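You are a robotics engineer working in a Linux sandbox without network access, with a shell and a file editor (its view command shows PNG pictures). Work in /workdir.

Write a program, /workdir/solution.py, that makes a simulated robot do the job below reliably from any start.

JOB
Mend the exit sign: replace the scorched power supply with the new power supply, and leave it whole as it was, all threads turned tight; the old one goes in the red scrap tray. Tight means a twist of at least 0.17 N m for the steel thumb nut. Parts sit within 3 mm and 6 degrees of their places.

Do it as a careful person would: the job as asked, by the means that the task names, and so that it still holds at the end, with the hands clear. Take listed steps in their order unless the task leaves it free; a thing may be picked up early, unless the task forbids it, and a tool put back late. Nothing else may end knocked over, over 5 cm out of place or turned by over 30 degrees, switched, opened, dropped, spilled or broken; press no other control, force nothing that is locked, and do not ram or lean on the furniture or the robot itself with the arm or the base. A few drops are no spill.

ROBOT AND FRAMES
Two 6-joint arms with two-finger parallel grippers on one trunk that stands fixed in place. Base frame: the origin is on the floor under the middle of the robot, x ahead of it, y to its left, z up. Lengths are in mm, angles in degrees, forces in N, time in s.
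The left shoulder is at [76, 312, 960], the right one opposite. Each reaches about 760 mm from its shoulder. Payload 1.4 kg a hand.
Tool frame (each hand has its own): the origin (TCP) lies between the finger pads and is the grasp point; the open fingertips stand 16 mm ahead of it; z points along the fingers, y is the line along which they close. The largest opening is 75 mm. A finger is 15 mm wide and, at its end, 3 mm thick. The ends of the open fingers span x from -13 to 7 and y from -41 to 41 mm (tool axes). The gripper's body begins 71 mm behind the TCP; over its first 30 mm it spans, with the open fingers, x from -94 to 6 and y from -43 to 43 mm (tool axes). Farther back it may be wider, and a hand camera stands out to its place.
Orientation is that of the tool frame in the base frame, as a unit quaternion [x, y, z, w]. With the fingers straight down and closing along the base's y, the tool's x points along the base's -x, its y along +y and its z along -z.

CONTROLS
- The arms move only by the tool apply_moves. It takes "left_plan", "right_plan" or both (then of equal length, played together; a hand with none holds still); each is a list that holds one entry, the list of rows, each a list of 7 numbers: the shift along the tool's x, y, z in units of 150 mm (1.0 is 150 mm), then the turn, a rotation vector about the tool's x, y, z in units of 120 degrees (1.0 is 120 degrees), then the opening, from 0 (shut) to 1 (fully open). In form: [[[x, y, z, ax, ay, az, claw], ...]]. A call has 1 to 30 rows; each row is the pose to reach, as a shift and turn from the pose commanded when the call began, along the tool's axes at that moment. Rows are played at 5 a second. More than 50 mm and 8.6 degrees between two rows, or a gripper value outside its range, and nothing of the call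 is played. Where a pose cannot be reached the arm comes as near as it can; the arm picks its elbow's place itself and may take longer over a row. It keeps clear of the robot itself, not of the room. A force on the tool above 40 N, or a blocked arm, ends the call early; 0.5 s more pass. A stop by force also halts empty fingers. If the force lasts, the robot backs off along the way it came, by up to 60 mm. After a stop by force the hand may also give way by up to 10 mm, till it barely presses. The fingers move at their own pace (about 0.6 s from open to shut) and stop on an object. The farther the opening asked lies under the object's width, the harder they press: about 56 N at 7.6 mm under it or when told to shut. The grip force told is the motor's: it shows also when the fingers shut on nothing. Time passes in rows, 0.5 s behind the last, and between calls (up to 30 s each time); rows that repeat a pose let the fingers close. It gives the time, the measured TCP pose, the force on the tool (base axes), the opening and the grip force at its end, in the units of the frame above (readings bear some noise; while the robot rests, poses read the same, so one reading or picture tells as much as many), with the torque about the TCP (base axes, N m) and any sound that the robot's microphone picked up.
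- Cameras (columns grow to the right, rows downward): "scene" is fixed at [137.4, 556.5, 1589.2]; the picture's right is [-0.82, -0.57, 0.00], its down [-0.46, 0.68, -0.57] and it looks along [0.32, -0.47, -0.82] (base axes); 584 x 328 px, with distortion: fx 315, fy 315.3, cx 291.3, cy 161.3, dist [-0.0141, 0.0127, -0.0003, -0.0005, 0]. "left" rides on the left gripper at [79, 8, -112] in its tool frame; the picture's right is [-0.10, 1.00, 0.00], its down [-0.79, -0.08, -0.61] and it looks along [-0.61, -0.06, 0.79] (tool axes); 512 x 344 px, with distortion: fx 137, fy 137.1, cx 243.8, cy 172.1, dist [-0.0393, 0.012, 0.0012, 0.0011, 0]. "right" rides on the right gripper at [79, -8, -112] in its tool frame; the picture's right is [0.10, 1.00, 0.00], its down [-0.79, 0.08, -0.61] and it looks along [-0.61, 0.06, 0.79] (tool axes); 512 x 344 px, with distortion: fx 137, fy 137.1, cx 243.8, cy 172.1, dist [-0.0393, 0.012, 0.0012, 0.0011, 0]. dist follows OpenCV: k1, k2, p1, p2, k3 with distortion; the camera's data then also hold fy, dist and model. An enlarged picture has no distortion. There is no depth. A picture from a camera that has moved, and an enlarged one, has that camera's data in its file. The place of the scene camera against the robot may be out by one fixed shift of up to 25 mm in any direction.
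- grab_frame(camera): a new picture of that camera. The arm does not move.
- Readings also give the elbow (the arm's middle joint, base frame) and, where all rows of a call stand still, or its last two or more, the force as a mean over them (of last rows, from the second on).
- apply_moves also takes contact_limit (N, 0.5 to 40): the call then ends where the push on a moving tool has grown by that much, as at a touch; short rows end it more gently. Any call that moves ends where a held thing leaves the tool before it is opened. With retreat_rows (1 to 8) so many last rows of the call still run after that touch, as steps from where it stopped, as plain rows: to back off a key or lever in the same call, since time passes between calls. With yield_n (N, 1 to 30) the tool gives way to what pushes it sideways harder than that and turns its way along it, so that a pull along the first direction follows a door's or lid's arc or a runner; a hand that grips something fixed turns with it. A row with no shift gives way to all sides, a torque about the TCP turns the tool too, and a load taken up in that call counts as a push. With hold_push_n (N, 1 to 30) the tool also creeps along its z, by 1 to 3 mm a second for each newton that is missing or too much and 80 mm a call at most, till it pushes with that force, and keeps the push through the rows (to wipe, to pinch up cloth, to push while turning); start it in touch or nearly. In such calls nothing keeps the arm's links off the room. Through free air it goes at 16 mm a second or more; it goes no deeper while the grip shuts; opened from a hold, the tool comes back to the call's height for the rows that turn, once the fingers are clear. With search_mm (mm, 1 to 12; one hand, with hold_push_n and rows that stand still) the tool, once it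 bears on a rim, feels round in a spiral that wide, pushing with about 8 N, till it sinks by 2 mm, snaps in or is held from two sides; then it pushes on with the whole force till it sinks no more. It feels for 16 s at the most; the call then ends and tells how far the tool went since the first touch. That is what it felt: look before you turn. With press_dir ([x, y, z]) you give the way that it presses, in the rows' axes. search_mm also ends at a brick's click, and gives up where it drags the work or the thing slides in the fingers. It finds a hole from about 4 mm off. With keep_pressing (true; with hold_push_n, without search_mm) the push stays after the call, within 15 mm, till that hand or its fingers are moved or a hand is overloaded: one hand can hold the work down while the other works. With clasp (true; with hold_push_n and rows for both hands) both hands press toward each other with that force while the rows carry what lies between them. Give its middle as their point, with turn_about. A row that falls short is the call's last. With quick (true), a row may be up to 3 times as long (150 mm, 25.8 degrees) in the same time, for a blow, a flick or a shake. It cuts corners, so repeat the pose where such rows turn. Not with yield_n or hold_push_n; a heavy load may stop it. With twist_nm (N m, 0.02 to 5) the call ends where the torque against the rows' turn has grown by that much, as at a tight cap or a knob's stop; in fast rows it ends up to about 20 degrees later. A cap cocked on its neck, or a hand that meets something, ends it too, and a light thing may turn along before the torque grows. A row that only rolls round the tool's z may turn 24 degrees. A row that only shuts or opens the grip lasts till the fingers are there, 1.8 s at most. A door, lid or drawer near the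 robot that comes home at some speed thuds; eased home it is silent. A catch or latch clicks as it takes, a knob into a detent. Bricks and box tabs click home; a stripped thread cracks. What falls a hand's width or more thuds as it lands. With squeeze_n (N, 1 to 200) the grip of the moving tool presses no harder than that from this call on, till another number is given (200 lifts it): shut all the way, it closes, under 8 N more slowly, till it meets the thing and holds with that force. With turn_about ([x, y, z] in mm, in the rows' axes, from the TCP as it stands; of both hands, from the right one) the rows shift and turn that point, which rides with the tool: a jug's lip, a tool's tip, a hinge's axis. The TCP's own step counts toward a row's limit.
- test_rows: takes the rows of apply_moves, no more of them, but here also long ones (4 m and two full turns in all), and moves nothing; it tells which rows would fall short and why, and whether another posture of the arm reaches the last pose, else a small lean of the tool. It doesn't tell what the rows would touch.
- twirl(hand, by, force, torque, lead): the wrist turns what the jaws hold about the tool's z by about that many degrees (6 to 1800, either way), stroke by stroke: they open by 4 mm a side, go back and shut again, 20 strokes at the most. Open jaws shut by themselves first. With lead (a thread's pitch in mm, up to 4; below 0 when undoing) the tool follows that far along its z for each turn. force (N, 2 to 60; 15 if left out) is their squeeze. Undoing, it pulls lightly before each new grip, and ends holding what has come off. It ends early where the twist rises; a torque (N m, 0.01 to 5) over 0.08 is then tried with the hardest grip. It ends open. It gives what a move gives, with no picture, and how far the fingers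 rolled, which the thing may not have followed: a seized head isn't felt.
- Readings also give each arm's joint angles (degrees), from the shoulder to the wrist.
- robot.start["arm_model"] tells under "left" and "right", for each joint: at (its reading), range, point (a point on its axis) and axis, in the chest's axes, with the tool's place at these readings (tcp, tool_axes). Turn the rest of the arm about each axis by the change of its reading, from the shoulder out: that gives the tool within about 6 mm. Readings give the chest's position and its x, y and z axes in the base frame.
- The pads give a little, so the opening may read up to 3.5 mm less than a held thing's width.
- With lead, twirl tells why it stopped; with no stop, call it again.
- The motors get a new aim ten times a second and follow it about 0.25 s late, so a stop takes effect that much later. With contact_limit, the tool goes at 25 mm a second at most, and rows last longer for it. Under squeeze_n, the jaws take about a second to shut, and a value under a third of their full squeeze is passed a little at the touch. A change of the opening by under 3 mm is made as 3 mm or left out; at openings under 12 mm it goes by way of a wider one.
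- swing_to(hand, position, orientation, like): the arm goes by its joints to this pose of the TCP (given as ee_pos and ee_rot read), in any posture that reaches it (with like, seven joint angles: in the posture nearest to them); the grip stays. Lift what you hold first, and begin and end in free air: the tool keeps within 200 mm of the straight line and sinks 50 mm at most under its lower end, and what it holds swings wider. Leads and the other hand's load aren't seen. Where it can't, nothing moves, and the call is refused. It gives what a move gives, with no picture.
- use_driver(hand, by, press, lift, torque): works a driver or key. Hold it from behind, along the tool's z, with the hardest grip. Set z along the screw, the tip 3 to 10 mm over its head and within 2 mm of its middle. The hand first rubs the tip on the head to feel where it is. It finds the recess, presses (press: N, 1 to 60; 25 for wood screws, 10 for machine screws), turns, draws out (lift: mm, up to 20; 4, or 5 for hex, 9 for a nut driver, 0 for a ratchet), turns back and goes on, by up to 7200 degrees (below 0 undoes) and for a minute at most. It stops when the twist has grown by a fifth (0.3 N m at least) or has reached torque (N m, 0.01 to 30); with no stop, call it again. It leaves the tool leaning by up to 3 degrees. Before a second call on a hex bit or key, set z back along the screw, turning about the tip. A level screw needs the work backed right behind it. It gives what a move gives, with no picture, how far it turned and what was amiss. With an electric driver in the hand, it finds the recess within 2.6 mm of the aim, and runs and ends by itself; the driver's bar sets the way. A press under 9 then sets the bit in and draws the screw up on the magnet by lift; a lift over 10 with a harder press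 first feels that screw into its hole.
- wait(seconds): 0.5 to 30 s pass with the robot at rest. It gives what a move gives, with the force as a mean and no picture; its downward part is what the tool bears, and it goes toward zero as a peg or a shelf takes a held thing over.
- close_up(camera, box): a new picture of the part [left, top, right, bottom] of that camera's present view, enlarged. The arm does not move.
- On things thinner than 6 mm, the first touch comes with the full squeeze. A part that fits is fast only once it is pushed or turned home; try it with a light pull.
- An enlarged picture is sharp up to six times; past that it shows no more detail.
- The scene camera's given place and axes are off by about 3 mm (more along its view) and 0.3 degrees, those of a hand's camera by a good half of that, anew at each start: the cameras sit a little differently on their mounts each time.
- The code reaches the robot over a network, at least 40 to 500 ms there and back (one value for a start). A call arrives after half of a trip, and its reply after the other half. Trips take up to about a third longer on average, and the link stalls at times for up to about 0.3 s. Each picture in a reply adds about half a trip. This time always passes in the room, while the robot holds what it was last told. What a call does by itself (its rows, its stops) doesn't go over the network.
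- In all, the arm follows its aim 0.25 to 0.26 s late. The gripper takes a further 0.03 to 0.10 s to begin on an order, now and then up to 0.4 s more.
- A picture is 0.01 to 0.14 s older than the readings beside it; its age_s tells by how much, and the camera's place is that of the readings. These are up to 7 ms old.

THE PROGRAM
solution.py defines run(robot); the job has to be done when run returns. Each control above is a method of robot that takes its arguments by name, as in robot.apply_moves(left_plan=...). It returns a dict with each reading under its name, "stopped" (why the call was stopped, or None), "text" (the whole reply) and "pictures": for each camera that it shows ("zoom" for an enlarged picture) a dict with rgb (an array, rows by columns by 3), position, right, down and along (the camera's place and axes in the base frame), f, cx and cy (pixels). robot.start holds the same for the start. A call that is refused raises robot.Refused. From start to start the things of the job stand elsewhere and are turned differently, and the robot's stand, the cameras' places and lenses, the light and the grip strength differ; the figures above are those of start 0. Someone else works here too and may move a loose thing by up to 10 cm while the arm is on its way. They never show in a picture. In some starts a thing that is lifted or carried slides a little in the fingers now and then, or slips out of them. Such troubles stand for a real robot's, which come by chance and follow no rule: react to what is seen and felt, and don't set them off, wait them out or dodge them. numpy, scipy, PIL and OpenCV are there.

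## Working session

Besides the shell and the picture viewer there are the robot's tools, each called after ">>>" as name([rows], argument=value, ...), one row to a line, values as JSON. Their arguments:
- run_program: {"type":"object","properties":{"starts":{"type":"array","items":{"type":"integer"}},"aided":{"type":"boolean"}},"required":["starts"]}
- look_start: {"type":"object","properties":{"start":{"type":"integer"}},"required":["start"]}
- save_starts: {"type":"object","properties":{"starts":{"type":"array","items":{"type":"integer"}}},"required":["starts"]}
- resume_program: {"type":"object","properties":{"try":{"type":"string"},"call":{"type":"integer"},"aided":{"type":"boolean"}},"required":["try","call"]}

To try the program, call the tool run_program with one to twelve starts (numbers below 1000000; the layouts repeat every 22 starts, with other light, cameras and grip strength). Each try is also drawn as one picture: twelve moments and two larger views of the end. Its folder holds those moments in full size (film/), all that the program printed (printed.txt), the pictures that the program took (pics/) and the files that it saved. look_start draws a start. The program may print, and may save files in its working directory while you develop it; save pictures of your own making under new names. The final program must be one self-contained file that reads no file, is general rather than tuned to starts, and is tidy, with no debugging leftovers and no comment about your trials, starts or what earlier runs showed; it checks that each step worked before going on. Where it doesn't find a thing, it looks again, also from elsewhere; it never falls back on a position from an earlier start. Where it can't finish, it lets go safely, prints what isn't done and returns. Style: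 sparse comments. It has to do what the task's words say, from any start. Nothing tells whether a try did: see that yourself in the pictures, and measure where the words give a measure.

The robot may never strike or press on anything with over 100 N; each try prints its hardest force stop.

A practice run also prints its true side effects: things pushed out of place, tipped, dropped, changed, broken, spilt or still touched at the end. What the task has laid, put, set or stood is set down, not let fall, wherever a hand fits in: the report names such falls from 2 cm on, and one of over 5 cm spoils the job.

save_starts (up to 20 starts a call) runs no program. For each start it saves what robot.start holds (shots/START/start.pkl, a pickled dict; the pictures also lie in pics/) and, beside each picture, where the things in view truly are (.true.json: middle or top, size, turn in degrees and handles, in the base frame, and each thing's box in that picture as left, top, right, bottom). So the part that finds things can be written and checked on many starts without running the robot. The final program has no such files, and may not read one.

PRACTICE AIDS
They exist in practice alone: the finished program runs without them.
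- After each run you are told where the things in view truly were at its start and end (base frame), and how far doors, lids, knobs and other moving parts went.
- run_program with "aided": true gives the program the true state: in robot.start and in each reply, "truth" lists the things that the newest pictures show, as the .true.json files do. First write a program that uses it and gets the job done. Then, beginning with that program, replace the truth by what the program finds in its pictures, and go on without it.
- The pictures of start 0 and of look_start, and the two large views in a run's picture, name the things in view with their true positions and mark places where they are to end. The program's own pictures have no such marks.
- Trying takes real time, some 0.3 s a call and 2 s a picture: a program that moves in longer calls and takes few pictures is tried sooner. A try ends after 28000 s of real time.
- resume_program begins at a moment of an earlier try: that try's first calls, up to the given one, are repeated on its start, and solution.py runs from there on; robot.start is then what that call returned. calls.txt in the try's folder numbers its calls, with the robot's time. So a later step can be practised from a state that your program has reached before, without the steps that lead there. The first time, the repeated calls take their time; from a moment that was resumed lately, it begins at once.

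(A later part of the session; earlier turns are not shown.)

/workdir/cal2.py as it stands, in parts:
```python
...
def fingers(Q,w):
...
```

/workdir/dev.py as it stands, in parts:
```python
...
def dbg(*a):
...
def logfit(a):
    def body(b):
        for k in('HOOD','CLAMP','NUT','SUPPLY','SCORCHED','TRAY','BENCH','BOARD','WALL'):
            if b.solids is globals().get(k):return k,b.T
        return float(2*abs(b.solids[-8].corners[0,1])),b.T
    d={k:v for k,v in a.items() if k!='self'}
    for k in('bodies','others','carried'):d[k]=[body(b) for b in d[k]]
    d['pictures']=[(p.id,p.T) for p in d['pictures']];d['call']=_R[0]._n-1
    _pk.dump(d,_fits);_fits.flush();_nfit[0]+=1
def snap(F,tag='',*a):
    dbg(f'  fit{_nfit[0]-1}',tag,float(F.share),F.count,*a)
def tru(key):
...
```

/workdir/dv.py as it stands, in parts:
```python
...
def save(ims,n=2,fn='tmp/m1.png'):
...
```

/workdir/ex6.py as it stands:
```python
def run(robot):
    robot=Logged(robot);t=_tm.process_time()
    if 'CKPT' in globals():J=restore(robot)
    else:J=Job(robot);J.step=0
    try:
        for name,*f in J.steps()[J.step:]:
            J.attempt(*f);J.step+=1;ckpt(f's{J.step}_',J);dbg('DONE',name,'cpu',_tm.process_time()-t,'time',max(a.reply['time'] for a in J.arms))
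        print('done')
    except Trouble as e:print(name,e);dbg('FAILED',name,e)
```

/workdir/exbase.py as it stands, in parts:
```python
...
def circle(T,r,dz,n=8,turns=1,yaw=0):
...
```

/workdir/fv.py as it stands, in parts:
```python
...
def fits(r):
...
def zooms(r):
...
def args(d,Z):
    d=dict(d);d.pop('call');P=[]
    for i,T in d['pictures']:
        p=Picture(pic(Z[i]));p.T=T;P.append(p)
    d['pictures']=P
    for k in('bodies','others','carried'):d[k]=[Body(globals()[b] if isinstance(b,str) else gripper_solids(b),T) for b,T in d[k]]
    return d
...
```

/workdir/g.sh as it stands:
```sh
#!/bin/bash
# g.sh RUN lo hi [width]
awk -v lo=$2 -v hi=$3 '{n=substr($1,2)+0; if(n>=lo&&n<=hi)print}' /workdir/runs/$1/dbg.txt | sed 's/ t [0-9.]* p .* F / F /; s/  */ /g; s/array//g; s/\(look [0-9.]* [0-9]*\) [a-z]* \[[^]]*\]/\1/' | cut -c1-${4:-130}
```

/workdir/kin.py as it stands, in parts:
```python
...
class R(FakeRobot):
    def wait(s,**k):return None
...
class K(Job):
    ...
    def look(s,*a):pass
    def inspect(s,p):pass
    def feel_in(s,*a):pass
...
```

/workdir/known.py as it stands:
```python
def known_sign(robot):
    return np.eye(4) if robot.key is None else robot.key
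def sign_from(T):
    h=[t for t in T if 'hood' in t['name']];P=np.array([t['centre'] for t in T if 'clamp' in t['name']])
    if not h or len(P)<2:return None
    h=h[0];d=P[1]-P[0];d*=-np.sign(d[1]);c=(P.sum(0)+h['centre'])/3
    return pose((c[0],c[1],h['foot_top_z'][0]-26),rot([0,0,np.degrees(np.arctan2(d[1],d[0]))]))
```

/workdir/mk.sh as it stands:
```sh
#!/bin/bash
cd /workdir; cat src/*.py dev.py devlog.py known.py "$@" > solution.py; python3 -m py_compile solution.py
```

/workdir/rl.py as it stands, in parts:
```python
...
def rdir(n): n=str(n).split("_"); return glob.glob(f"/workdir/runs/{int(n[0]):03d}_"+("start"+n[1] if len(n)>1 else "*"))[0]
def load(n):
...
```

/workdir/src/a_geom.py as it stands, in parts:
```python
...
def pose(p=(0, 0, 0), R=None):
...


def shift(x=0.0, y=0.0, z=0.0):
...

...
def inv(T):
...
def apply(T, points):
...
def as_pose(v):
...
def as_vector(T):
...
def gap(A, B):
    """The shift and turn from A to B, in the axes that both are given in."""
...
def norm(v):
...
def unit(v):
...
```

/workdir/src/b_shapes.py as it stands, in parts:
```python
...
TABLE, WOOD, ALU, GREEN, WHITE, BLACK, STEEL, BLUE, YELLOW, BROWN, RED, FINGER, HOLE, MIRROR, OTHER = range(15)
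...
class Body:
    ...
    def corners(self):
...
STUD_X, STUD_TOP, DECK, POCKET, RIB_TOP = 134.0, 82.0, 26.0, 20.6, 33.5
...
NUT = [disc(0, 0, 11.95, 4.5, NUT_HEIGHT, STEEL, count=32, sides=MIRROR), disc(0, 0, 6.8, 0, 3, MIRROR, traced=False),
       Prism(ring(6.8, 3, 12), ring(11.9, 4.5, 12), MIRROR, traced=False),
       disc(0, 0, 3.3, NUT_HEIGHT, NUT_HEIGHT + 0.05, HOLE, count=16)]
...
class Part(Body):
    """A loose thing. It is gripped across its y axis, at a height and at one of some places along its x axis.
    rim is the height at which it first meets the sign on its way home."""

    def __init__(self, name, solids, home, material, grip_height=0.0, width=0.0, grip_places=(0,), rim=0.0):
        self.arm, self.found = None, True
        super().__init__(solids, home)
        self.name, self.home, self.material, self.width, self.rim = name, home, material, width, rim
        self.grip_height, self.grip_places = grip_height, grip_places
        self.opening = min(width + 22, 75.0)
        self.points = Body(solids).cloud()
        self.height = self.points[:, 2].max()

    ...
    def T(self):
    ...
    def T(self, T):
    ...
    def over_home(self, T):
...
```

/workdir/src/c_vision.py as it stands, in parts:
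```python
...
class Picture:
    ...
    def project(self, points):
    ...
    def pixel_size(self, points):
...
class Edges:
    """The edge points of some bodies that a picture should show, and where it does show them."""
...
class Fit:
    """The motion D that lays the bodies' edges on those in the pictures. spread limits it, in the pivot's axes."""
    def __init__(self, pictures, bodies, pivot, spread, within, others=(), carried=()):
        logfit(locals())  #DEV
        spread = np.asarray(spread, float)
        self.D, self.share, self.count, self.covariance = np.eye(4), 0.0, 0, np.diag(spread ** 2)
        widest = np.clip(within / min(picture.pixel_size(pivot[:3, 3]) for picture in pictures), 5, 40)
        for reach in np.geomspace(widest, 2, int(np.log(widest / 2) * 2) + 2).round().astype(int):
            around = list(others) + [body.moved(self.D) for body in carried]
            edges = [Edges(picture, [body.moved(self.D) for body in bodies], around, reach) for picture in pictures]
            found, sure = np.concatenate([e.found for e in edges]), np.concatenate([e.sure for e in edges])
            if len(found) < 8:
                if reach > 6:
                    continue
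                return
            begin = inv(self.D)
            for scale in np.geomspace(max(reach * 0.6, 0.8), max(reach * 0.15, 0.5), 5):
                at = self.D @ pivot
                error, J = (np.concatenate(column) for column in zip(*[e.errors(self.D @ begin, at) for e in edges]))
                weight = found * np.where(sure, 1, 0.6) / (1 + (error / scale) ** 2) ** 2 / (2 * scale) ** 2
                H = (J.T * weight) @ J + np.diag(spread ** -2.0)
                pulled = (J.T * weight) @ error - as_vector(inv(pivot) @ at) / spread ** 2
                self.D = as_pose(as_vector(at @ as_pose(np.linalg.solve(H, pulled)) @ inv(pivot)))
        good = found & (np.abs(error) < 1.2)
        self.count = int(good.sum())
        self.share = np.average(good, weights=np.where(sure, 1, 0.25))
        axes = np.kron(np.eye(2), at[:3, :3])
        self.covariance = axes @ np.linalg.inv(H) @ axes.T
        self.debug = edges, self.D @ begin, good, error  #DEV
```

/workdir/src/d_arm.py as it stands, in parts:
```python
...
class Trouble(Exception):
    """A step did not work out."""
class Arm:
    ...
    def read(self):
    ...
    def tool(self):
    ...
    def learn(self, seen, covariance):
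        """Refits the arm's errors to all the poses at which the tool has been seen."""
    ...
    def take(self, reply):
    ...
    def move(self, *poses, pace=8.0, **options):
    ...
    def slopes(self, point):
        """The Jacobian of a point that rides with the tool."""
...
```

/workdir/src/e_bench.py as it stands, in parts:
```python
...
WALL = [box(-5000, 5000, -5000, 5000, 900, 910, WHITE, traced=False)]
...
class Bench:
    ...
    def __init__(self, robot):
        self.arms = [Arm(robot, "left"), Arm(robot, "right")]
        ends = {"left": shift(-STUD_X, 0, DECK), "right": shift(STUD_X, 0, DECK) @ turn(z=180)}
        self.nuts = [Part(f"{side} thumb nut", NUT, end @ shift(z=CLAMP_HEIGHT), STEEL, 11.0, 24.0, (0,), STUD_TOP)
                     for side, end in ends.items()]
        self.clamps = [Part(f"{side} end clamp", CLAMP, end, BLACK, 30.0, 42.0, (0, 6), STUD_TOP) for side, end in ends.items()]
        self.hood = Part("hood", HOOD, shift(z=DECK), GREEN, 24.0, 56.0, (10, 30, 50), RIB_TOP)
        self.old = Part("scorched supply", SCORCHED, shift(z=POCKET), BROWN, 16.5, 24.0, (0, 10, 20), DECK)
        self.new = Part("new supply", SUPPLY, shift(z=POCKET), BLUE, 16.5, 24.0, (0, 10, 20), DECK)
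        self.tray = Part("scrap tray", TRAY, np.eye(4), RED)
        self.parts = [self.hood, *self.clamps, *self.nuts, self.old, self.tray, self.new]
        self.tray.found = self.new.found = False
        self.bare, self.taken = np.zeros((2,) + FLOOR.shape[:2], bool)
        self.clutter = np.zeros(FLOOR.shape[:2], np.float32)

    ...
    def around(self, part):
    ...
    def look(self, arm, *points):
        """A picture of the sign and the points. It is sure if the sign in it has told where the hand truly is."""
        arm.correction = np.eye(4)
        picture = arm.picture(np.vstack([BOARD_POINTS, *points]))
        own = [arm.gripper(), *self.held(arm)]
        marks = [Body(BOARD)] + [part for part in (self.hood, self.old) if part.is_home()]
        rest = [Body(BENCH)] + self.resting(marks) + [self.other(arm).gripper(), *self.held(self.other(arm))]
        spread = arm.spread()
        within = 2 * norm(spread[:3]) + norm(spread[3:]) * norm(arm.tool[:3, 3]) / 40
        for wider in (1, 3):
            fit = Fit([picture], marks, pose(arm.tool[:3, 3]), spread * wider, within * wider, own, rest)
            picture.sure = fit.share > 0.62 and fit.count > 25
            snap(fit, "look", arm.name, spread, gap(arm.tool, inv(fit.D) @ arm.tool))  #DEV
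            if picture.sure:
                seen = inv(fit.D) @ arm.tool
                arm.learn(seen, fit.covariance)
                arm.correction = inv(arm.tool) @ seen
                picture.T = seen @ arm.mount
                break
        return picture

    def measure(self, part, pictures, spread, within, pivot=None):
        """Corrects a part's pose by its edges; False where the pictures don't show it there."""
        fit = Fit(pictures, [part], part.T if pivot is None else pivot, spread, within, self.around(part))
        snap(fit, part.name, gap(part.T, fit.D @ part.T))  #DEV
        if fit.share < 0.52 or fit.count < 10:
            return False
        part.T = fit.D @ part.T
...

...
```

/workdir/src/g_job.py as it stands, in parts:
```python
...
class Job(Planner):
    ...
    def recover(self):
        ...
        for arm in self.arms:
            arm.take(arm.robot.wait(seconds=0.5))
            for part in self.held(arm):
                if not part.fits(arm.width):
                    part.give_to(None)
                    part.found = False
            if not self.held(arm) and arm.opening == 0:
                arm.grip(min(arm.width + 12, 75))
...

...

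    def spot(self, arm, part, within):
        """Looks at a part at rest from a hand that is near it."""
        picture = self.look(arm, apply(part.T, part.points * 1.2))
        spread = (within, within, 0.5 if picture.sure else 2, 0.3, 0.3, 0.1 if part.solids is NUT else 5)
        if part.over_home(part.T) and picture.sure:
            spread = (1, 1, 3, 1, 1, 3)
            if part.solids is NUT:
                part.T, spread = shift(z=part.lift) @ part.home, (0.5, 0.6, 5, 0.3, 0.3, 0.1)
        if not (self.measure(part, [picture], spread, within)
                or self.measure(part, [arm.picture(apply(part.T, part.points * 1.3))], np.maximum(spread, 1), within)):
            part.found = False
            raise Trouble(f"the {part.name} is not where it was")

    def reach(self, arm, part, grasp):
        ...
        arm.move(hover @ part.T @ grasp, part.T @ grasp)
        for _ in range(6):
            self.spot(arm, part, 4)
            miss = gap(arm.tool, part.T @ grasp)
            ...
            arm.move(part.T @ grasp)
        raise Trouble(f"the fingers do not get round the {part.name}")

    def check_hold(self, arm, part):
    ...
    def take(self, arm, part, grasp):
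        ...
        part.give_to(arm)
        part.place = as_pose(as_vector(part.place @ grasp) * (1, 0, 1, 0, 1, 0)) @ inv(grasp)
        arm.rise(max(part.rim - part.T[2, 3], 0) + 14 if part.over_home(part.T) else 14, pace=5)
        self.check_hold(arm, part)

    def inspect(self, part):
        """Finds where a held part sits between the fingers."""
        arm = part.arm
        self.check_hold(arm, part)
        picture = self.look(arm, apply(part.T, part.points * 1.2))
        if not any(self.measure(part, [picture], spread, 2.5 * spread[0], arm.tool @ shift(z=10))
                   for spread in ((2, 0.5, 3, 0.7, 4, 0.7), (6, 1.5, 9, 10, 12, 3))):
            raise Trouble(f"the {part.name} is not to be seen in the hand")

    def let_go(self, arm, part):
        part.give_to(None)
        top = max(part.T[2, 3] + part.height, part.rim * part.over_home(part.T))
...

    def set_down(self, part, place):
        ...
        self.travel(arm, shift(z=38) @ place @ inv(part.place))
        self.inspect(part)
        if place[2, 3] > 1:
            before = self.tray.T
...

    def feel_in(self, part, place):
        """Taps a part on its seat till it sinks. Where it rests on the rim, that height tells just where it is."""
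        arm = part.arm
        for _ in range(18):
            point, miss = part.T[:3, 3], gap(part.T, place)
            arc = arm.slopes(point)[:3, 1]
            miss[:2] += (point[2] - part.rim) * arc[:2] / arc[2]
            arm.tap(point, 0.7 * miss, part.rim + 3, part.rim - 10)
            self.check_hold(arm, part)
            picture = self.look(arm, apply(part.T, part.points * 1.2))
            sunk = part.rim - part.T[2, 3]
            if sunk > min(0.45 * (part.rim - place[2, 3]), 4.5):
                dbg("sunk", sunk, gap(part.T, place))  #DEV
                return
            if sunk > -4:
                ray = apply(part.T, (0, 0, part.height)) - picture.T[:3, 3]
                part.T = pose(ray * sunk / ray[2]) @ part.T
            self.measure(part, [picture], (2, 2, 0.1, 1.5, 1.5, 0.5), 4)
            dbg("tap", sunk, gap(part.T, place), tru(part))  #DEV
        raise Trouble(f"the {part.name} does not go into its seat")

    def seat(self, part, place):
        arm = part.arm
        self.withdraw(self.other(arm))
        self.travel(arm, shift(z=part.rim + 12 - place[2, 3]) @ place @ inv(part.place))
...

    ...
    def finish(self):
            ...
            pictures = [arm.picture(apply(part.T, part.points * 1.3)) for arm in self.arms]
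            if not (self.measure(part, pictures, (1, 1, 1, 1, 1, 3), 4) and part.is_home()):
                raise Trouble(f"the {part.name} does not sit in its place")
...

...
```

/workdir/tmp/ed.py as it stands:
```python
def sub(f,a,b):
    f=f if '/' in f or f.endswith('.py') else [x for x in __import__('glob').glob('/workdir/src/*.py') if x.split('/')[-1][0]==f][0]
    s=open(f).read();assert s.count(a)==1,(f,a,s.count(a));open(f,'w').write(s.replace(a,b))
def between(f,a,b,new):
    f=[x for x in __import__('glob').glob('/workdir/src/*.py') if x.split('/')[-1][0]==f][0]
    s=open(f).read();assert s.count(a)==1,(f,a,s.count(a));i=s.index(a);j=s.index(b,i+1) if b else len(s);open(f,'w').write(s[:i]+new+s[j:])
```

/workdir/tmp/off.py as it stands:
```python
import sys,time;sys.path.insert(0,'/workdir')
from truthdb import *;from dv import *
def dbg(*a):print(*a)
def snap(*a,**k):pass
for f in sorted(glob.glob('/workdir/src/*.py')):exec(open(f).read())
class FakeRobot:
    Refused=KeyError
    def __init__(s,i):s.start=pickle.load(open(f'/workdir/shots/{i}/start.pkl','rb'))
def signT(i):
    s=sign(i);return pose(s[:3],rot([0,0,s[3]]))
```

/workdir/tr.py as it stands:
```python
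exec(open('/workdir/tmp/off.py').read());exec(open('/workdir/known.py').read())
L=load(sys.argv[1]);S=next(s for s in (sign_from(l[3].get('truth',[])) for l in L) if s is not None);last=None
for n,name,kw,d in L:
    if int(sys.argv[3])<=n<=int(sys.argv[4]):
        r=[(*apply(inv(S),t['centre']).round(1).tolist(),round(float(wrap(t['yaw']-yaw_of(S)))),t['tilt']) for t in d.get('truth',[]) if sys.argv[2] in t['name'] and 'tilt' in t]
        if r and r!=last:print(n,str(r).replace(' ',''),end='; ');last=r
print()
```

View /workdir/tmp/m1.png

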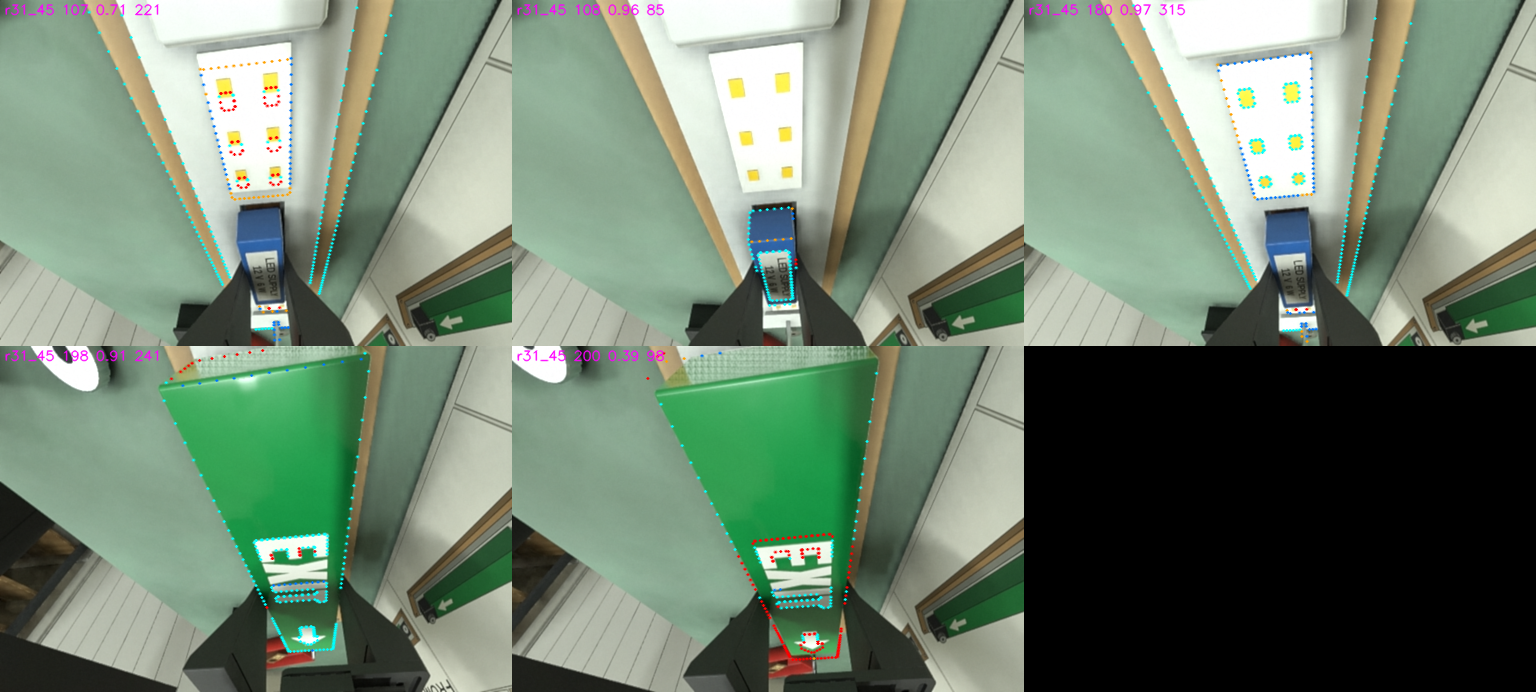

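```bash
cd /workdir && python3 - <<'E'
import sys;sys.path.insert(0,'/workdir')
from rl import *
L=load('31_44');print(L[152][3]['stopped'],L[152][3].get('heard'),L[152][3]['left_width'],L[189][3]['left_width'])
E
python3 tr.py 31_44 scorched 148 170;python3 tr.py 31_44 "new power" 180 200; python3 tmp/jl.py 31_44 120 250 | grep " r " | cut -c1-8,75-
cat > tmp/t4.py <<'E'
import sys,re;sys.path.insert(0,'/workdir')
exec(open('/workdir/fv.py').read().split("if __name__")[0])
for r in sys.argv[1:]:
    L=fits(r);Z=zooms(r);n=0
    for k,sh in re.findall(r'fit(\d+) look ([\d.]+)',open(rdir(r)+'/dbg.txt').read()):
        if float(sh)<0.85 and n<9:
            n+=1;d=args(L[int(k)],Z);o=[]
            for w,v in((1,1),(3,3),(3,1.5)):
                F=Fit(**dict(d,spread=d['spread']*w,within=d['within']*v));o.append(f'{F.share:.2f} {F.count} {gap(d["pivot"],inv(F.D)@d["pivot"])[:3].round(1)}')
            print(r,k,' | '.join(o))
E
python3 tmp/t4.py 31_45 31_49 | sed 's/  */ /g'
```

```text
stopped in row 8 (left hand): the held thing left the tool; the commanded pose is now the measured one None 0.0 3.0
148 [(0.0,0.3,33.0,1,0)]; 151 [(1.0,0.3,52.0,1,0)]; 152 [(17.4,-84.5,12.0,15,90)]; 
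180 [(-303.2,-21.7,12.0,-37,0)]; 186 [(-304.3,-22.6,12.0,-37,0)]; 187 [(-304.3,-24.6,25.0,-37,0)]; 188 [(-38.2,-98.1,63.0,168,4)]; 189 [(-27.4,-101.6,12.0,150,0)]; 
120 r 11.23] lag [-0.13  1.66  0.54 -1.44 -0.20]
121 r  8.02] lag [-0.10 -0.66 -0.40  0.03 -0.25]
123 r 17.09] lag [-0.30 -0.56 -0.04 -0.06 -0.29]
163 r 27.91] lag [-0.03  0.24 -0.69  0.13  0.65]
165 r  8.03] lag [-0.16  0.35  0.08 -0.28  0.44]
167 r  3.05] lag [-0.28 -1.34 -0.19  0.09  0.57]
169 r  4.01] lag [-0.31 -1.39 -0.68  0.29  0.57]
171 r  3.02] lag [-0.39 -1.25 -0.22 -0.10  0.43]
173 r  1.00] lag [-0.38 -1.33 -0.12 -0.12  0.43]
174 r  5.02] lag [-0.24 -1.58 -1.26  0.53  0.32]
175 r 26.61] lag [-0.33 -0.18  0.01 -0.24 -0.39]
178 r 11.57] lag [-0.28  1.10  0.46 -1.39 -0.31]
179 r  7.02] lag [-0.19 -1.25 -1.18  0.67 -0.28]
181 r 22.02] lag [-0.81 -1.03  0.50  0.33 -0.99]
248 r 17.62] lag [ 0.54 -0.51  1.02 -0.96 -0.38]
250 r  9.10] lag [ 0.48 -0.60  1.14 -1.09 -0.71]
31_45 47 0.68 71 [-0.9 0.4 -0.8] | 0.69 73 [-1.1 0.3 -1. ] | 0.69 73 [-1.1 0.3 -1. ]
31_45 105 0.72 222 [ 1. 1.3 -1. ] | 0.98 313 [ 3.9 1.3 -1.1] | 0.98 313 [ 3.9 1.3 -1.1]
31_45 107 0.71 221 [ 0.3 1.5 -0.3] | 0.98 329 [ 4. 1.5 -0.3] | 0.98 329 [ 4. 1.5 -0.3]
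31_45 109 0.72 227 [ 0.4 1.7 -0.5] | 0.98 330 [ 3.9 1.6 -0.5] | 0.98 330 [ 3.9 1.6 -0.5]
31_45 111 0.72 222 [ 0.5 1.6 -0.4] | 0.98 330 [ 4.3 1.6 -0.4] | 0.98 330 [ 4.3 1.6 -0.4]
31_45 113 0.75 236 [ 1. 2.2 -0.2] | 0.98 333 [ 3.1 2.2 -0.3] | 0.98 333 [ 3.1 2.2 -0.3]
31_45 115 0.73 228 [ 0.4 1.5 -0.7] | 0.98 331 [ 3.9 1.5 -0.8] | 0.98 331 [ 3.9 1.5 -0.8]
31_45 117 0.75 235 [ 0.7 2.5 -0.2] | 0.98 328 [ 3. 2.5 -0.3] | 0.98 328 [ 3. 2.5 -0.3]
31_45 119 0.73 229 [ 0.7 1.6 -0.3] | 0.98 332 [ 3.7 1.5 -0.4] | 0.98 332 [ 3.7 1.5 -0.4]
31_49 36 0.80 187 [2.4 1.2 0.4] | 0.80 183 [2.5 1.2 0.5] | 0.80 183 [2.5 1.2 0.5]
31_49 38 0.74 130 [ 0.7 0. -0.3] | 0.73 131 [ 0.9 0.2 -0.6] | 0.73 131 [ 0.9 0.2 -0.6]
31_49 44 0.78 128 [-2.1 0.5 -0. ] | 0.80 132 [-2.2 0.5 -0.1] | 0.80 132 [-2.2 0.5 -0.1]
31_49 46 0.59 88 [-1.3 -0.1 -0. ] | 0.61 91 [-1.5 0. -0.1] | 0.61 91 [-1.5 0. -0.1]
31_49 47 0.61 91 [-1.5 0. -0.1] | 0.62 92 [-1.7 0. -0.3] | 0.62 92 [-1.7 0. -0.3]
31_49 63 0.79 122 [1. 1.4 0.7] | 0.78 122 [1.4 1.3 1. ] | 0.78 122 [1.4 1.3 1. ]
31_49 65 0.80 139 [-0.2 0.9 -0. ] | 0.80 140 [-0.7 0.8 -0.1] | 0.80 140 [-0.7 0.8 -0.1]
31_49 81 0.68 35 [-0.1 -0.1 0.2] | 0.67 34 [0.5 0.2 0.4] | 0.67 34 [0.5 0.2 0.4]
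31_49 83 0.78 117 [0. 0.4 0.4] | 0.77 112 [1.4 0.7 0.9] | 0.77 112 [1.4 0.7 0.9]
```

```bash
cd /workdir; cat > tmp/t5.py <<'E'
import sys,re,collections;sys.path.insert(0,'/workdir')
exec(open('/workdir/fv.py').read().split("if __name__")[0])
N='TABLE WOOD ALU GREEN WHITE BLACK STEEL BLUE YELLOW BROWN RED FINGER HOLE MIRROR OTHER'.split()
S=collections.defaultdict(list);sh=[];ims=[]
for r in sys.argv[1:]:
    L=fits(r);Z=zooms(r)
    for k in re.findall(r'fit(\d+) \w+ thumb nut',open(rdir(r)+'/dbg.txt').read())[:22]:
        d=args(L[int(k)],Z);F=Fit(**d);sh.append(F.share)
        if not hasattr(F,'debug') or len(d['pictures'])>1:continue
        e=F.debug[0][0];p=d['pictures'][0];T=F.D@d['bodies'][0].T;ps=p.pixel_size(T[:3,3])
        zz=apply(inv(T),apply(F.debug[1],e.points))[:,2]
        for i,o,g,er,f,z in zip(e.inner,e.outer,F.debug[2],F.debug[3],e.found,zz):S[N[i//2],N[o//2],'low' if z<5 else ''].append((g,er*ps if f else np.nan))
        if F.share<0.68 and len(ims)<24:
            c=p.project(apply(T,(0,0,10)));s=200/(36/ps);M=np.array([[s,0,100-s*c[0]],[0,s,100-s*c[1]]])
            im=cv2.warpAffine(p.rgb,M,(200,200),flags=cv2.INTER_CUBIC).clip(0,255).astype(np.uint8)
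            for u,g,su in zip(p.project(apply(F.debug[1],e.points)),F.debug[2],e.sure):cv2.circle(im,tuple((u*s+M[:,2]).astype(int)),1,(0,255,0) if g else (255,0,0) if su else (255,160,0),-1)
            cv2.putText(im,f'{r} {k} {F.share:.2f} {ps:.2f}',(2,10),0,.4,(255,0,255));ims.append(im)
for k,v in sorted(S.items()):
    v=np.array(v)
    if len(v)>60:print(*k,len(v),v[:,0].mean().round(2),np.nanmedian(v[:,1]).round(2),end=' | ')
print(np.percentile(sh,[0,2,5,10,25,50]),len(sh));save(ims,8)
E
python3 tmp/t5.py 31_57 31_45 31_46 31_49 31_51 30_17 30_20
```

```text
HOLE STEEL  1833 0.93 -0.09 | MIRROR BLACK  187 0.64 0.55 | MIRROR BLACK low 1007 0.79 -0.27 | MIRROR TABLE  228 0.31 0.45 | MIRROR TABLE low 1148 0.75 -0.16 | MIRROR WOOD low 97 0.35 0.17 | STEEL ALU  152 0.76 0.01 | STEEL BLACK  389 0.69 0.27 | STEEL FINGER  130 0.75 -0.03 | STEEL GREEN  601 0.93 -0.02 | STEEL MIRROR  1716 0.7 0.02 | STEEL OTHER  102 0.75 -0.07 | STEEL TABLE  1168 0.95 -0.01 | STEEL WHITE  140 0.99 -0.04 | STEEL WOOD  97 0.76 0.01 | [0.18 0.3  0.38 0.68 0.81 0.89] 147
```

View /workdir/tmp/m1.png

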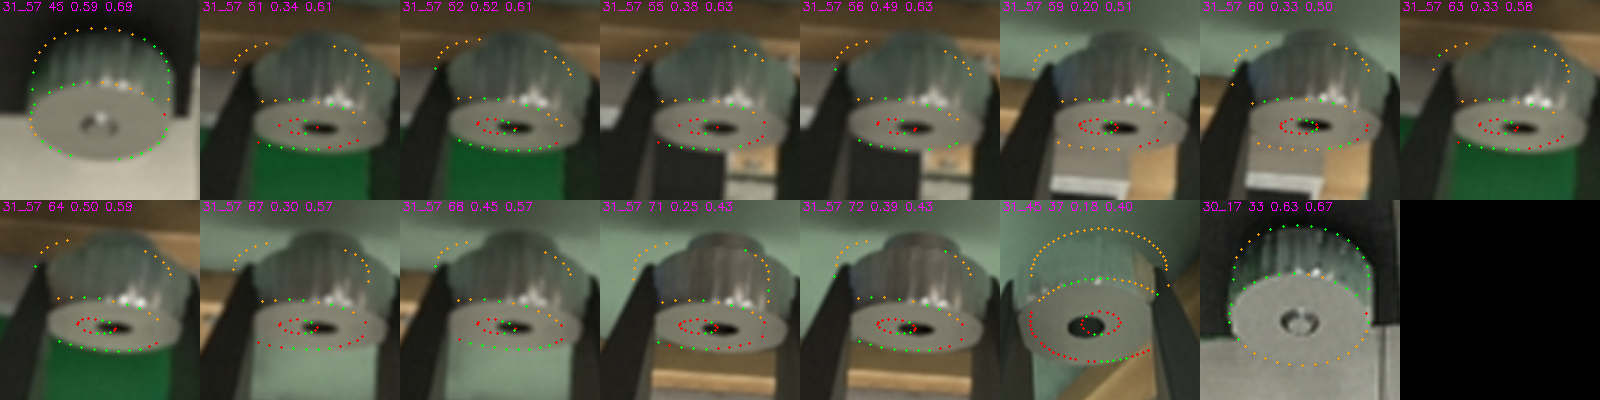

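```bash
cd /workdir && ./g.sh 031_start57 1 8 | grep fingers; ./g.sh 031_start57 18 68 170 | grep "stroke" | awk 'NR<3||NR>19'; cat > tmp/t6.py <<'E'
import sys,re,collections;sys.path.insert(0,'/workdir')
exec(open('/workdir/fv.py').read().split("if __name__")[0])
ims=[]
for a in sys.argv[1:]:
    if a[0]=='r':r=a[1:];L=fits(r);Z=zooms(r);continue
    d=args(L[int(a)],Z);p=d['pictures'][0];T=d['bodies'][0].T;ps=p.pixel_size(T[:3,3])
    G=min([b for b in d['others'] if len(b.solids)==17],key=lambda b:norm(b.T[:3,3]-T[:3,3]))
    F=Fit([p],[G],G.T,(2,3,2,.15,.15,.15),5,[Body(WALL,p.T),d['bodies'][0]]);print(a,2*abs(G.solids[-8].corners[0,1]),F.share,F.count,as_vector(inv(G.T)@F.D@G.T))
    c=p.project(apply(T,(0,0,20)));s=500/(80/ps);M=np.array([[s,0,250-s*c[0]],[0,s,200-s*c[1]]])
    im=cv2.warpAffine(p.rgb*1.4,M,(500,500),flags=cv2.INTER_CUBIC).clip(0,255).astype(np.uint8)
    for u in p.project(Edges(p,[G,d['bodies'][0]],[Body(WALL,p.T)],3).points):cv2.circle(im,tuple((u*s+M[:,2]).astype(int)),1,(255,0,0),-1)
    ims.append(im)
save(ims,3)
E
python3 tmp/t6.py r31_57 51 71 r31_45 37
```

```text
[3] fit0 fingers 0.92 181
[22] stroke -114.76 right 35 [ -7 119]
[30] stroke 23.5 0.01 0.28 [ 3.51 -3.06 2.04 -0.47 -1.07 0.35] [([-152.1, -0.8, 75.0], 131, 0)]Traceback (most recent call last):
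  File "/workdir/tmp/t6.py", line 7, in <module>
    G=min([b for b in d['others'] if len(b.solids)==17],key=lambda b:norm(b.T[:3,3]-T[:3,3]))
ValueError: min() iterable argument is empty
```

View /workdir/tmp/m1.png

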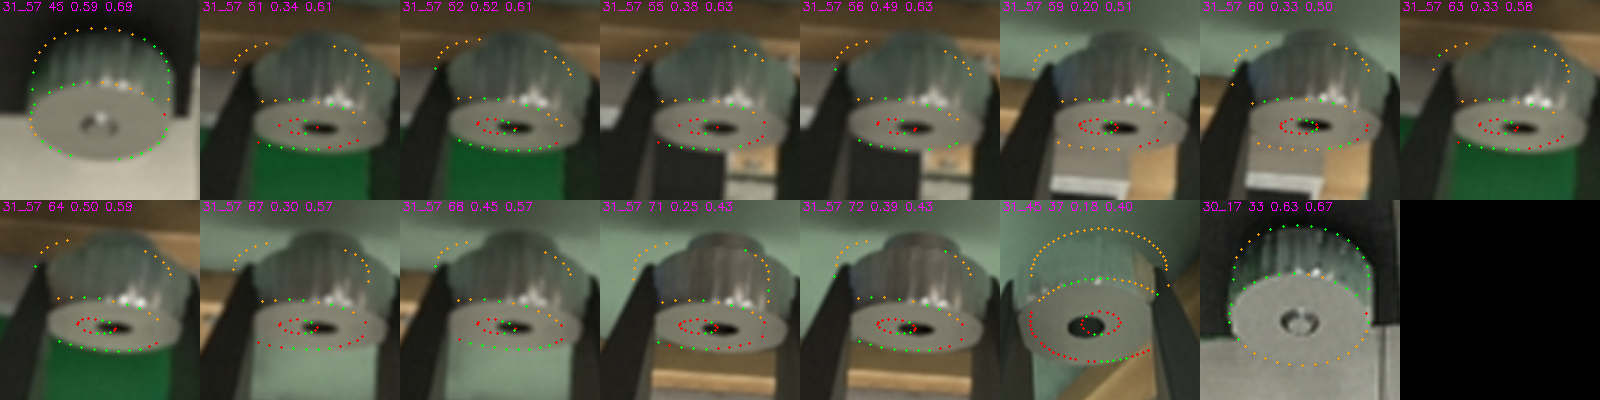

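```bash
cd /workdir && cat > tmp/e.py <<'E'
exec(open('/workdir/tmp/ed.py').read())
sub('g','''        part.place = as_pose(as_vector(part.place @ grasp) * (1, 0, 1, 0, 1, 0)) @ inv(grasp)
''','''        part.place = as_pose(as_vector(part.place @ grasp) * (1, 1, 1, 0, 1, 0)) @ inv(grasp)
        part.place[1, 3] -= apply(part.place, (0, 0, part.grip_height))[1]
''')
between('e','        for wider in (1, 3):','    def measure(','''        fit = Fit([picture], marks, pose(arm.tool[:3, 3]), spread, within, own, rest)
        if fit.share < 0.9:
            wider = Fit([picture], marks, pose(arm.tool[:3, 3]), 3 * spread, 3 * within, own, rest)
            fit = wider if wider.share > fit.share + 0.06 else fit
        picture.sure = fit.share > 0.62 and fit.count > 25
        snap(fit, "look", arm.name, spread, gap(arm.tool, inv(fit.D) @ arm.tool))  #DEV
        if picture.sure:
            seen = inv(fit.D) @ arm.tool
            arm.learn(seen, fit.covariance)
            arm.correction = inv(arm.tool) @ seen
            picture.T = seen @ arm.mount
        return picture

''')
sub('g','''            arm.take(arm.robot.wait(seconds=0.5))
''','''            arm.take(arm.robot.wait(seconds=0.5))
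            arm.in_step = False
''')
between('g','        for _ in range(6):\n            self.spot(arm, part, 4)','        raise Trouble(f"the fingers do not','''        lead = np.zeros(3)
        for tries in range(8):
            self.spot(arm, part, 4)
            miss = gap(arm.tool, part.T @ grasp)[:3]
            dbg("reach", part.name, miss)  #DEV
            if norm(miss[:2]) < 3 and abs(miss[2]) < 2.5:
                return
            lead += np.clip(miss, -3, 3) * 0.4 * (tries > 0)
            arm.move(pose(lead) @ part.T @ grasp)
''')
between('g','    def inspect(self','    def let_go','''    def inspect(self, part):
        """Finds where a held part sits between the fingers. Gives the picture if that shows it."""
        arm = part.arm
        self.check_hold(arm, part)
        picture = self.look(arm, apply(part.T, part.points * 1.2))
        for spread, least in (((2, 0.5, 3, 0.7, 4, 0.7), 0.72), ((6, 1.5, 9, 3, 12, 3), 0.52), ((12, 2, 12, 12, 25, 5), 0.52)):
            if self.measure(part, [picture], spread, 2.5 * spread[0], arm.tool @ shift(z=10), least):
                return picture
        return None

''')
sub('e','def measure(self, part, pictures, spread, within, pivot=None):','def measure(self, part, pictures, spread, within, pivot=None, least=0.52):')
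sub('e','if fit.share < 0.52 or','if fit.share < least or')
between('g','    def feel_in(self','    def seat(','''    def feel_in(self, part, place):
        """Taps a part on its seat till it sinks, searching ever wider along the camera's line of sight."""
        arm = part.arm
        for tap in range(20):
            point, miss = part.T[:3, 3], gap(part.T, place)
            arc = arm.slopes(point)[:3, 1]
            miss[:2] += (point[2] - part.rim) * arc[:2] / arc[2] + part.play * tap / 6 * np.sin(0.9 * tap) * unit(arm.tool[:2, 0])
            arm.tap(point, 0.7 * miss, part.rim + 2 + 2 * part.play, part.rim - 10)
            self.check_hold(arm, part)
            picture = self.look(arm, apply(part.T, part.points * 1.2)) if part.solids is NUT else self.inspect(part)
            sunk = part.rim - part.T[2, 3]
            if sunk > min(0.45 * (part.rim - place[2, 3]), 4.5) + 1.8 * (part is self.hood):
                dbg("sunk", sunk, gap(part.T, place))  #DEV
                return
            if part.solids is NUT:
                # A nut that rests on the stud is at a known height, which tells how far from the camera it is.
                ray = apply(part.T, (0, 0, part.height)) - picture.T[:3, 3]
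                part.T = pose(ray * sunk / ray[2] * (sunk > -4)) @ part.T
                if not self.measure(part, [picture], (2, 2, 0.1, 1.5, 1.5, 0.5), 4):
                    self.inspect(part)
            dbg("tap", sunk, gap(part.T, place), tru(part))  #DEV
        raise Trouble(f"the {part.name} does not go into its seat")

''')
sub('g','''        self.inspect(part)
        arm.move(shift(z=part.rim + 5''','''        if not self.inspect(part):
            raise Trouble(f"the {part.name} is not to be seen in the hand")
        arm.move(shift(z=part.rim + 5''')
sub('b','''    rim is the height at which it first meets the sign on its way home."""''','''    rim is the height at which it first meets the sign on its way home, play how far off it may be there."""''')
sub('b','grip_places=(0,), rim=0.0):','grip_places=(0,), rim=0.0, play=0.0):')
sub('b','self.grip_height, self.grip_places = grip_height, grip_places','self.grip_height, self.grip_places, self.play = grip_height, grip_places, play')
sub('e','24.0, (0,), STUD_TOP)','24.0, (0,), STUD_TOP, 0.4)')
sub('e','(0, 6), STUD_TOP)','(0, 6), STUD_TOP, 1.0)')
sub('e','RIB_TOP)','RIB_TOP, 2.0)')
sub('e','BLUE, 16.5, 24.0, (0, 10, 20), DECK)','BLUE, 16.5, 24.0, (0, 10, 20), DECK, 1.5)')
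E
python3 tmp/e.py; ./g.sh 031_start45 484 512 120 | grep -v "look 0.[89]\|route\|find"; python3 tr.py 31_45 clamp 484 512 | cut -c1-700
```

```text
[485] fit368 left end clamp 0.53 60 [-0.65 0.97 -0.01 -0.02 1.41 -0.11]
[485] tap 3.53 [ 6.31 -0.78 -55.99 0. -1.36 0.19] [([-148.6, -21.5, 97.0], 13, 1)]
[487] fit370 left end clamp 0.34 43 [ 1.84 -0.66 -0.02 0.03 -0.59 -0. ]
[487] tap 4.35 [ 12.49 -1.29 -56. 0.66 -0.92 -0.01] [([-148.6, -21.5, 93.0], 13, 1)]
[489] sunk 5.27 [ 12.55 -1.27 -50.73 1.58 -0.12 -0.42]
[490] down [-11.15 0.69 7.6 -0.1 1.84 0.91] F [1.4, 2.4, 8.3] T [0.06, 0.16, -0.08] w 41.5 30.4 
[492] fit373 left end clamp 0.55 55 [ 3.38 0.11 -0.24 0.01 0.1 -1.01]
[492] seated [-7.77 0.8 7.36 -0.07 1.94 -0.1 ] [([-147.7, -20.4, 44.0], 14, 0)]
[492] TROUBLE the left end clamp does not sit in its place
[499] plan left end clamp 0.0 0 [('left', ([-3., -0., 39.]), 20, ([-134., 0.]), 0, -90)]
[501] fit377 left end clamp 0.49 47 [-0.05 0.35 -0.11 0.02 0.04 0.12]
[502] fit378 left end clamp 0.53 74 [ 0.13 0.21 -0.19 0.04 0.32 0.3 ]
[504] fit380 left end clamp 0.46 44 [ 2.36 0.17 -0.05 -0.01 0.01 1.15]
[505] fit381 left end clamp 0.42 53 [ 2.31 0.06 -0.06 -0.26 0.3 0.86]
[505] TROUBLE the left end clamp is not where it was
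484 [(-128.0,-1.0,99.0,0,1),(138.0,-101.9,20.0,165,0)]; 486 [(-128.0,-1.0,95.0,0,1),(138.0,-101.9,20.0,165,0)]; 488 [(-127.9,0.0,90.0,1,2),(138.0,-101.9,20.0,165,0)]; 490 [(-127.0,-1.1,47.0,1,0),(138.0,-101.9,20.0,165,0)]; 491 [(-126.9,-0.1,46.0,1,0),(138.0,-101.9,20.0,165,0)]; 
```

```bash
cd /workdir && cat > tmp/e.py <<'E'
exec(open('/workdir/tmp/ed.py').read())
open('/workdir/src/c_vision.py','a').write('''

def best_fit(pictures, bodies, pivot, ranges, others, carried=()):
    """Tries ever wider ranges (spread, within), and keeps a wider fit only where it is clearly better."""
    best = None
    for spread, within in ranges:
        fit = Fit(pictures, bodies, pivot, spread, within, others, carried)
        if best is None or fit.share > best.share + 0.07:
            best = fit
        if best.share > 0.88:
            break
    return best
''')
between('e','        fit = Fit([picture], marks, pose','        picture.sure =','''        fit = best_fit([picture], marks, pose(arm.tool[:3, 3]), [(spread * k, within * k) for k in (1, 3)], own, rest)
''')
between('e','    def measure(','        snap(fit, part.name','''    def measure(self, part, pictures, *ranges):
        """Corrects a part's pose by its edges; False where the pictures don't show it there."""
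        fit = best_fit(pictures, [part], part.arm.tool @ shift(z=10) if part.arm else part.T, ranges, self.around(part))
''')
sub('e','fit.share < least','fit.share < 0.52')
sub('c','        logfit(locals())  #DEV','        self.id = logfit(locals())  #DEV')
sub('/workdir/dev.py','_fits.flush();_nfit[0]+=1','_fits.flush();_nfit[0]+=1;return _nfit[0]-1')
sub('/workdir/dev.py','fit{_nfit[0]-1}','fit{F.id}')
between('g','    def spot(self','            part.found = False\n            raise','''    def spot(self, arm, part, within):
        """Looks at a part at rest from a hand that is near it."""
        picture = self.look(arm, apply(part.T, part.points * 1.2))
        spread = (within, within, 0.5 if picture.sure else 2, 0.3, 0.3, 0.1 if part.solids is NUT else 5)
        if part.over_home(part.T) and picture.sure:
            spread = (1, 1, 3, 1, 1, 3)
            if part.solids is NUT:
                part.T, spread = shift(z=part.lift) @ part.home, (0.5, 0.6, 5, 0.3, 0.3, 0.1)
        ranges = (spread, within), (3 * np.array(spread), within + 8)
        if not (self.measure(part, [picture], *ranges)
                or self.measure(part, [arm.picture(apply(part.T, part.points * 1.3))], *ranges)):
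''')
between('g','    def inspect(self','    def let_go','''    def inspect(self, part):
        """Finds where a held part sits between the fingers; False where it is not to be seen."""
        self.check_hold(part.arm, part)
        picture = self.look(part.arm, apply(part.T, part.points * 1.2))
        return self.measure(part, [picture], ((2, 0.5, 3, 0.7, 2.5, 0.7), 5), ((6, 1.5, 9, 3, 12, 3), 15))

''')
between('g','    def feel_in(self','    def seat(','''    def feel_in(self, part, place):
        """Taps a part on its seat till it sinks, searching ever wider along the camera's line of sight."""
        arm = part.arm
        for tap in range(20):
            point, miss = part.T[:3, 3], gap(part.T, place)
            arc = arm.slopes(point)[:3, 1]
            if tap and part.solids is NUT:
                # The nut rests on the stud, and that height tells best how far it is from the camera.
                arc = apply(part.T, (0, 0, part.height)) - (arm.tool @ arm.mount)[:3, 3]
            miss[:2] += (point[2] - part.rim) * arc[:2] / arc[2] + part.play * tap / 6 * np.sin(0.9 * tap) * unit(arm.tool[:2, 0])
            arm.tap(point, 0.7 * miss, max(part.rim, point[2] * (tap > 0)) + 2 + 2 * part.play, part.rim - 10)
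            self.inspect(part)
            sunk = part.rim - part.T[2, 3]
            if sunk > min(0.5 * (part.rim - place[2, 3]), 4.5) + 1.5 * (part is self.hood):
                dbg("sunk", sunk, gap(part.T, place))  #DEV
                return
            dbg("tap", sunk, gap(part.T, place), tru(part))  #DEV
        raise Trouble(f"the {part.name} does not go into its seat")

''')
sub('g','pictures, (1, 1, 1, 1, 1, 3), 4)','pictures, ((1, 1, 1, 1, 1, 3), 4))')
E
python3 tmp/e.py; sed -i 's/def inspect(s,p):pass/def inspect(s,p):return True/' kin.py; ./mk.sh ex6.py
```

```text
(no output)
```

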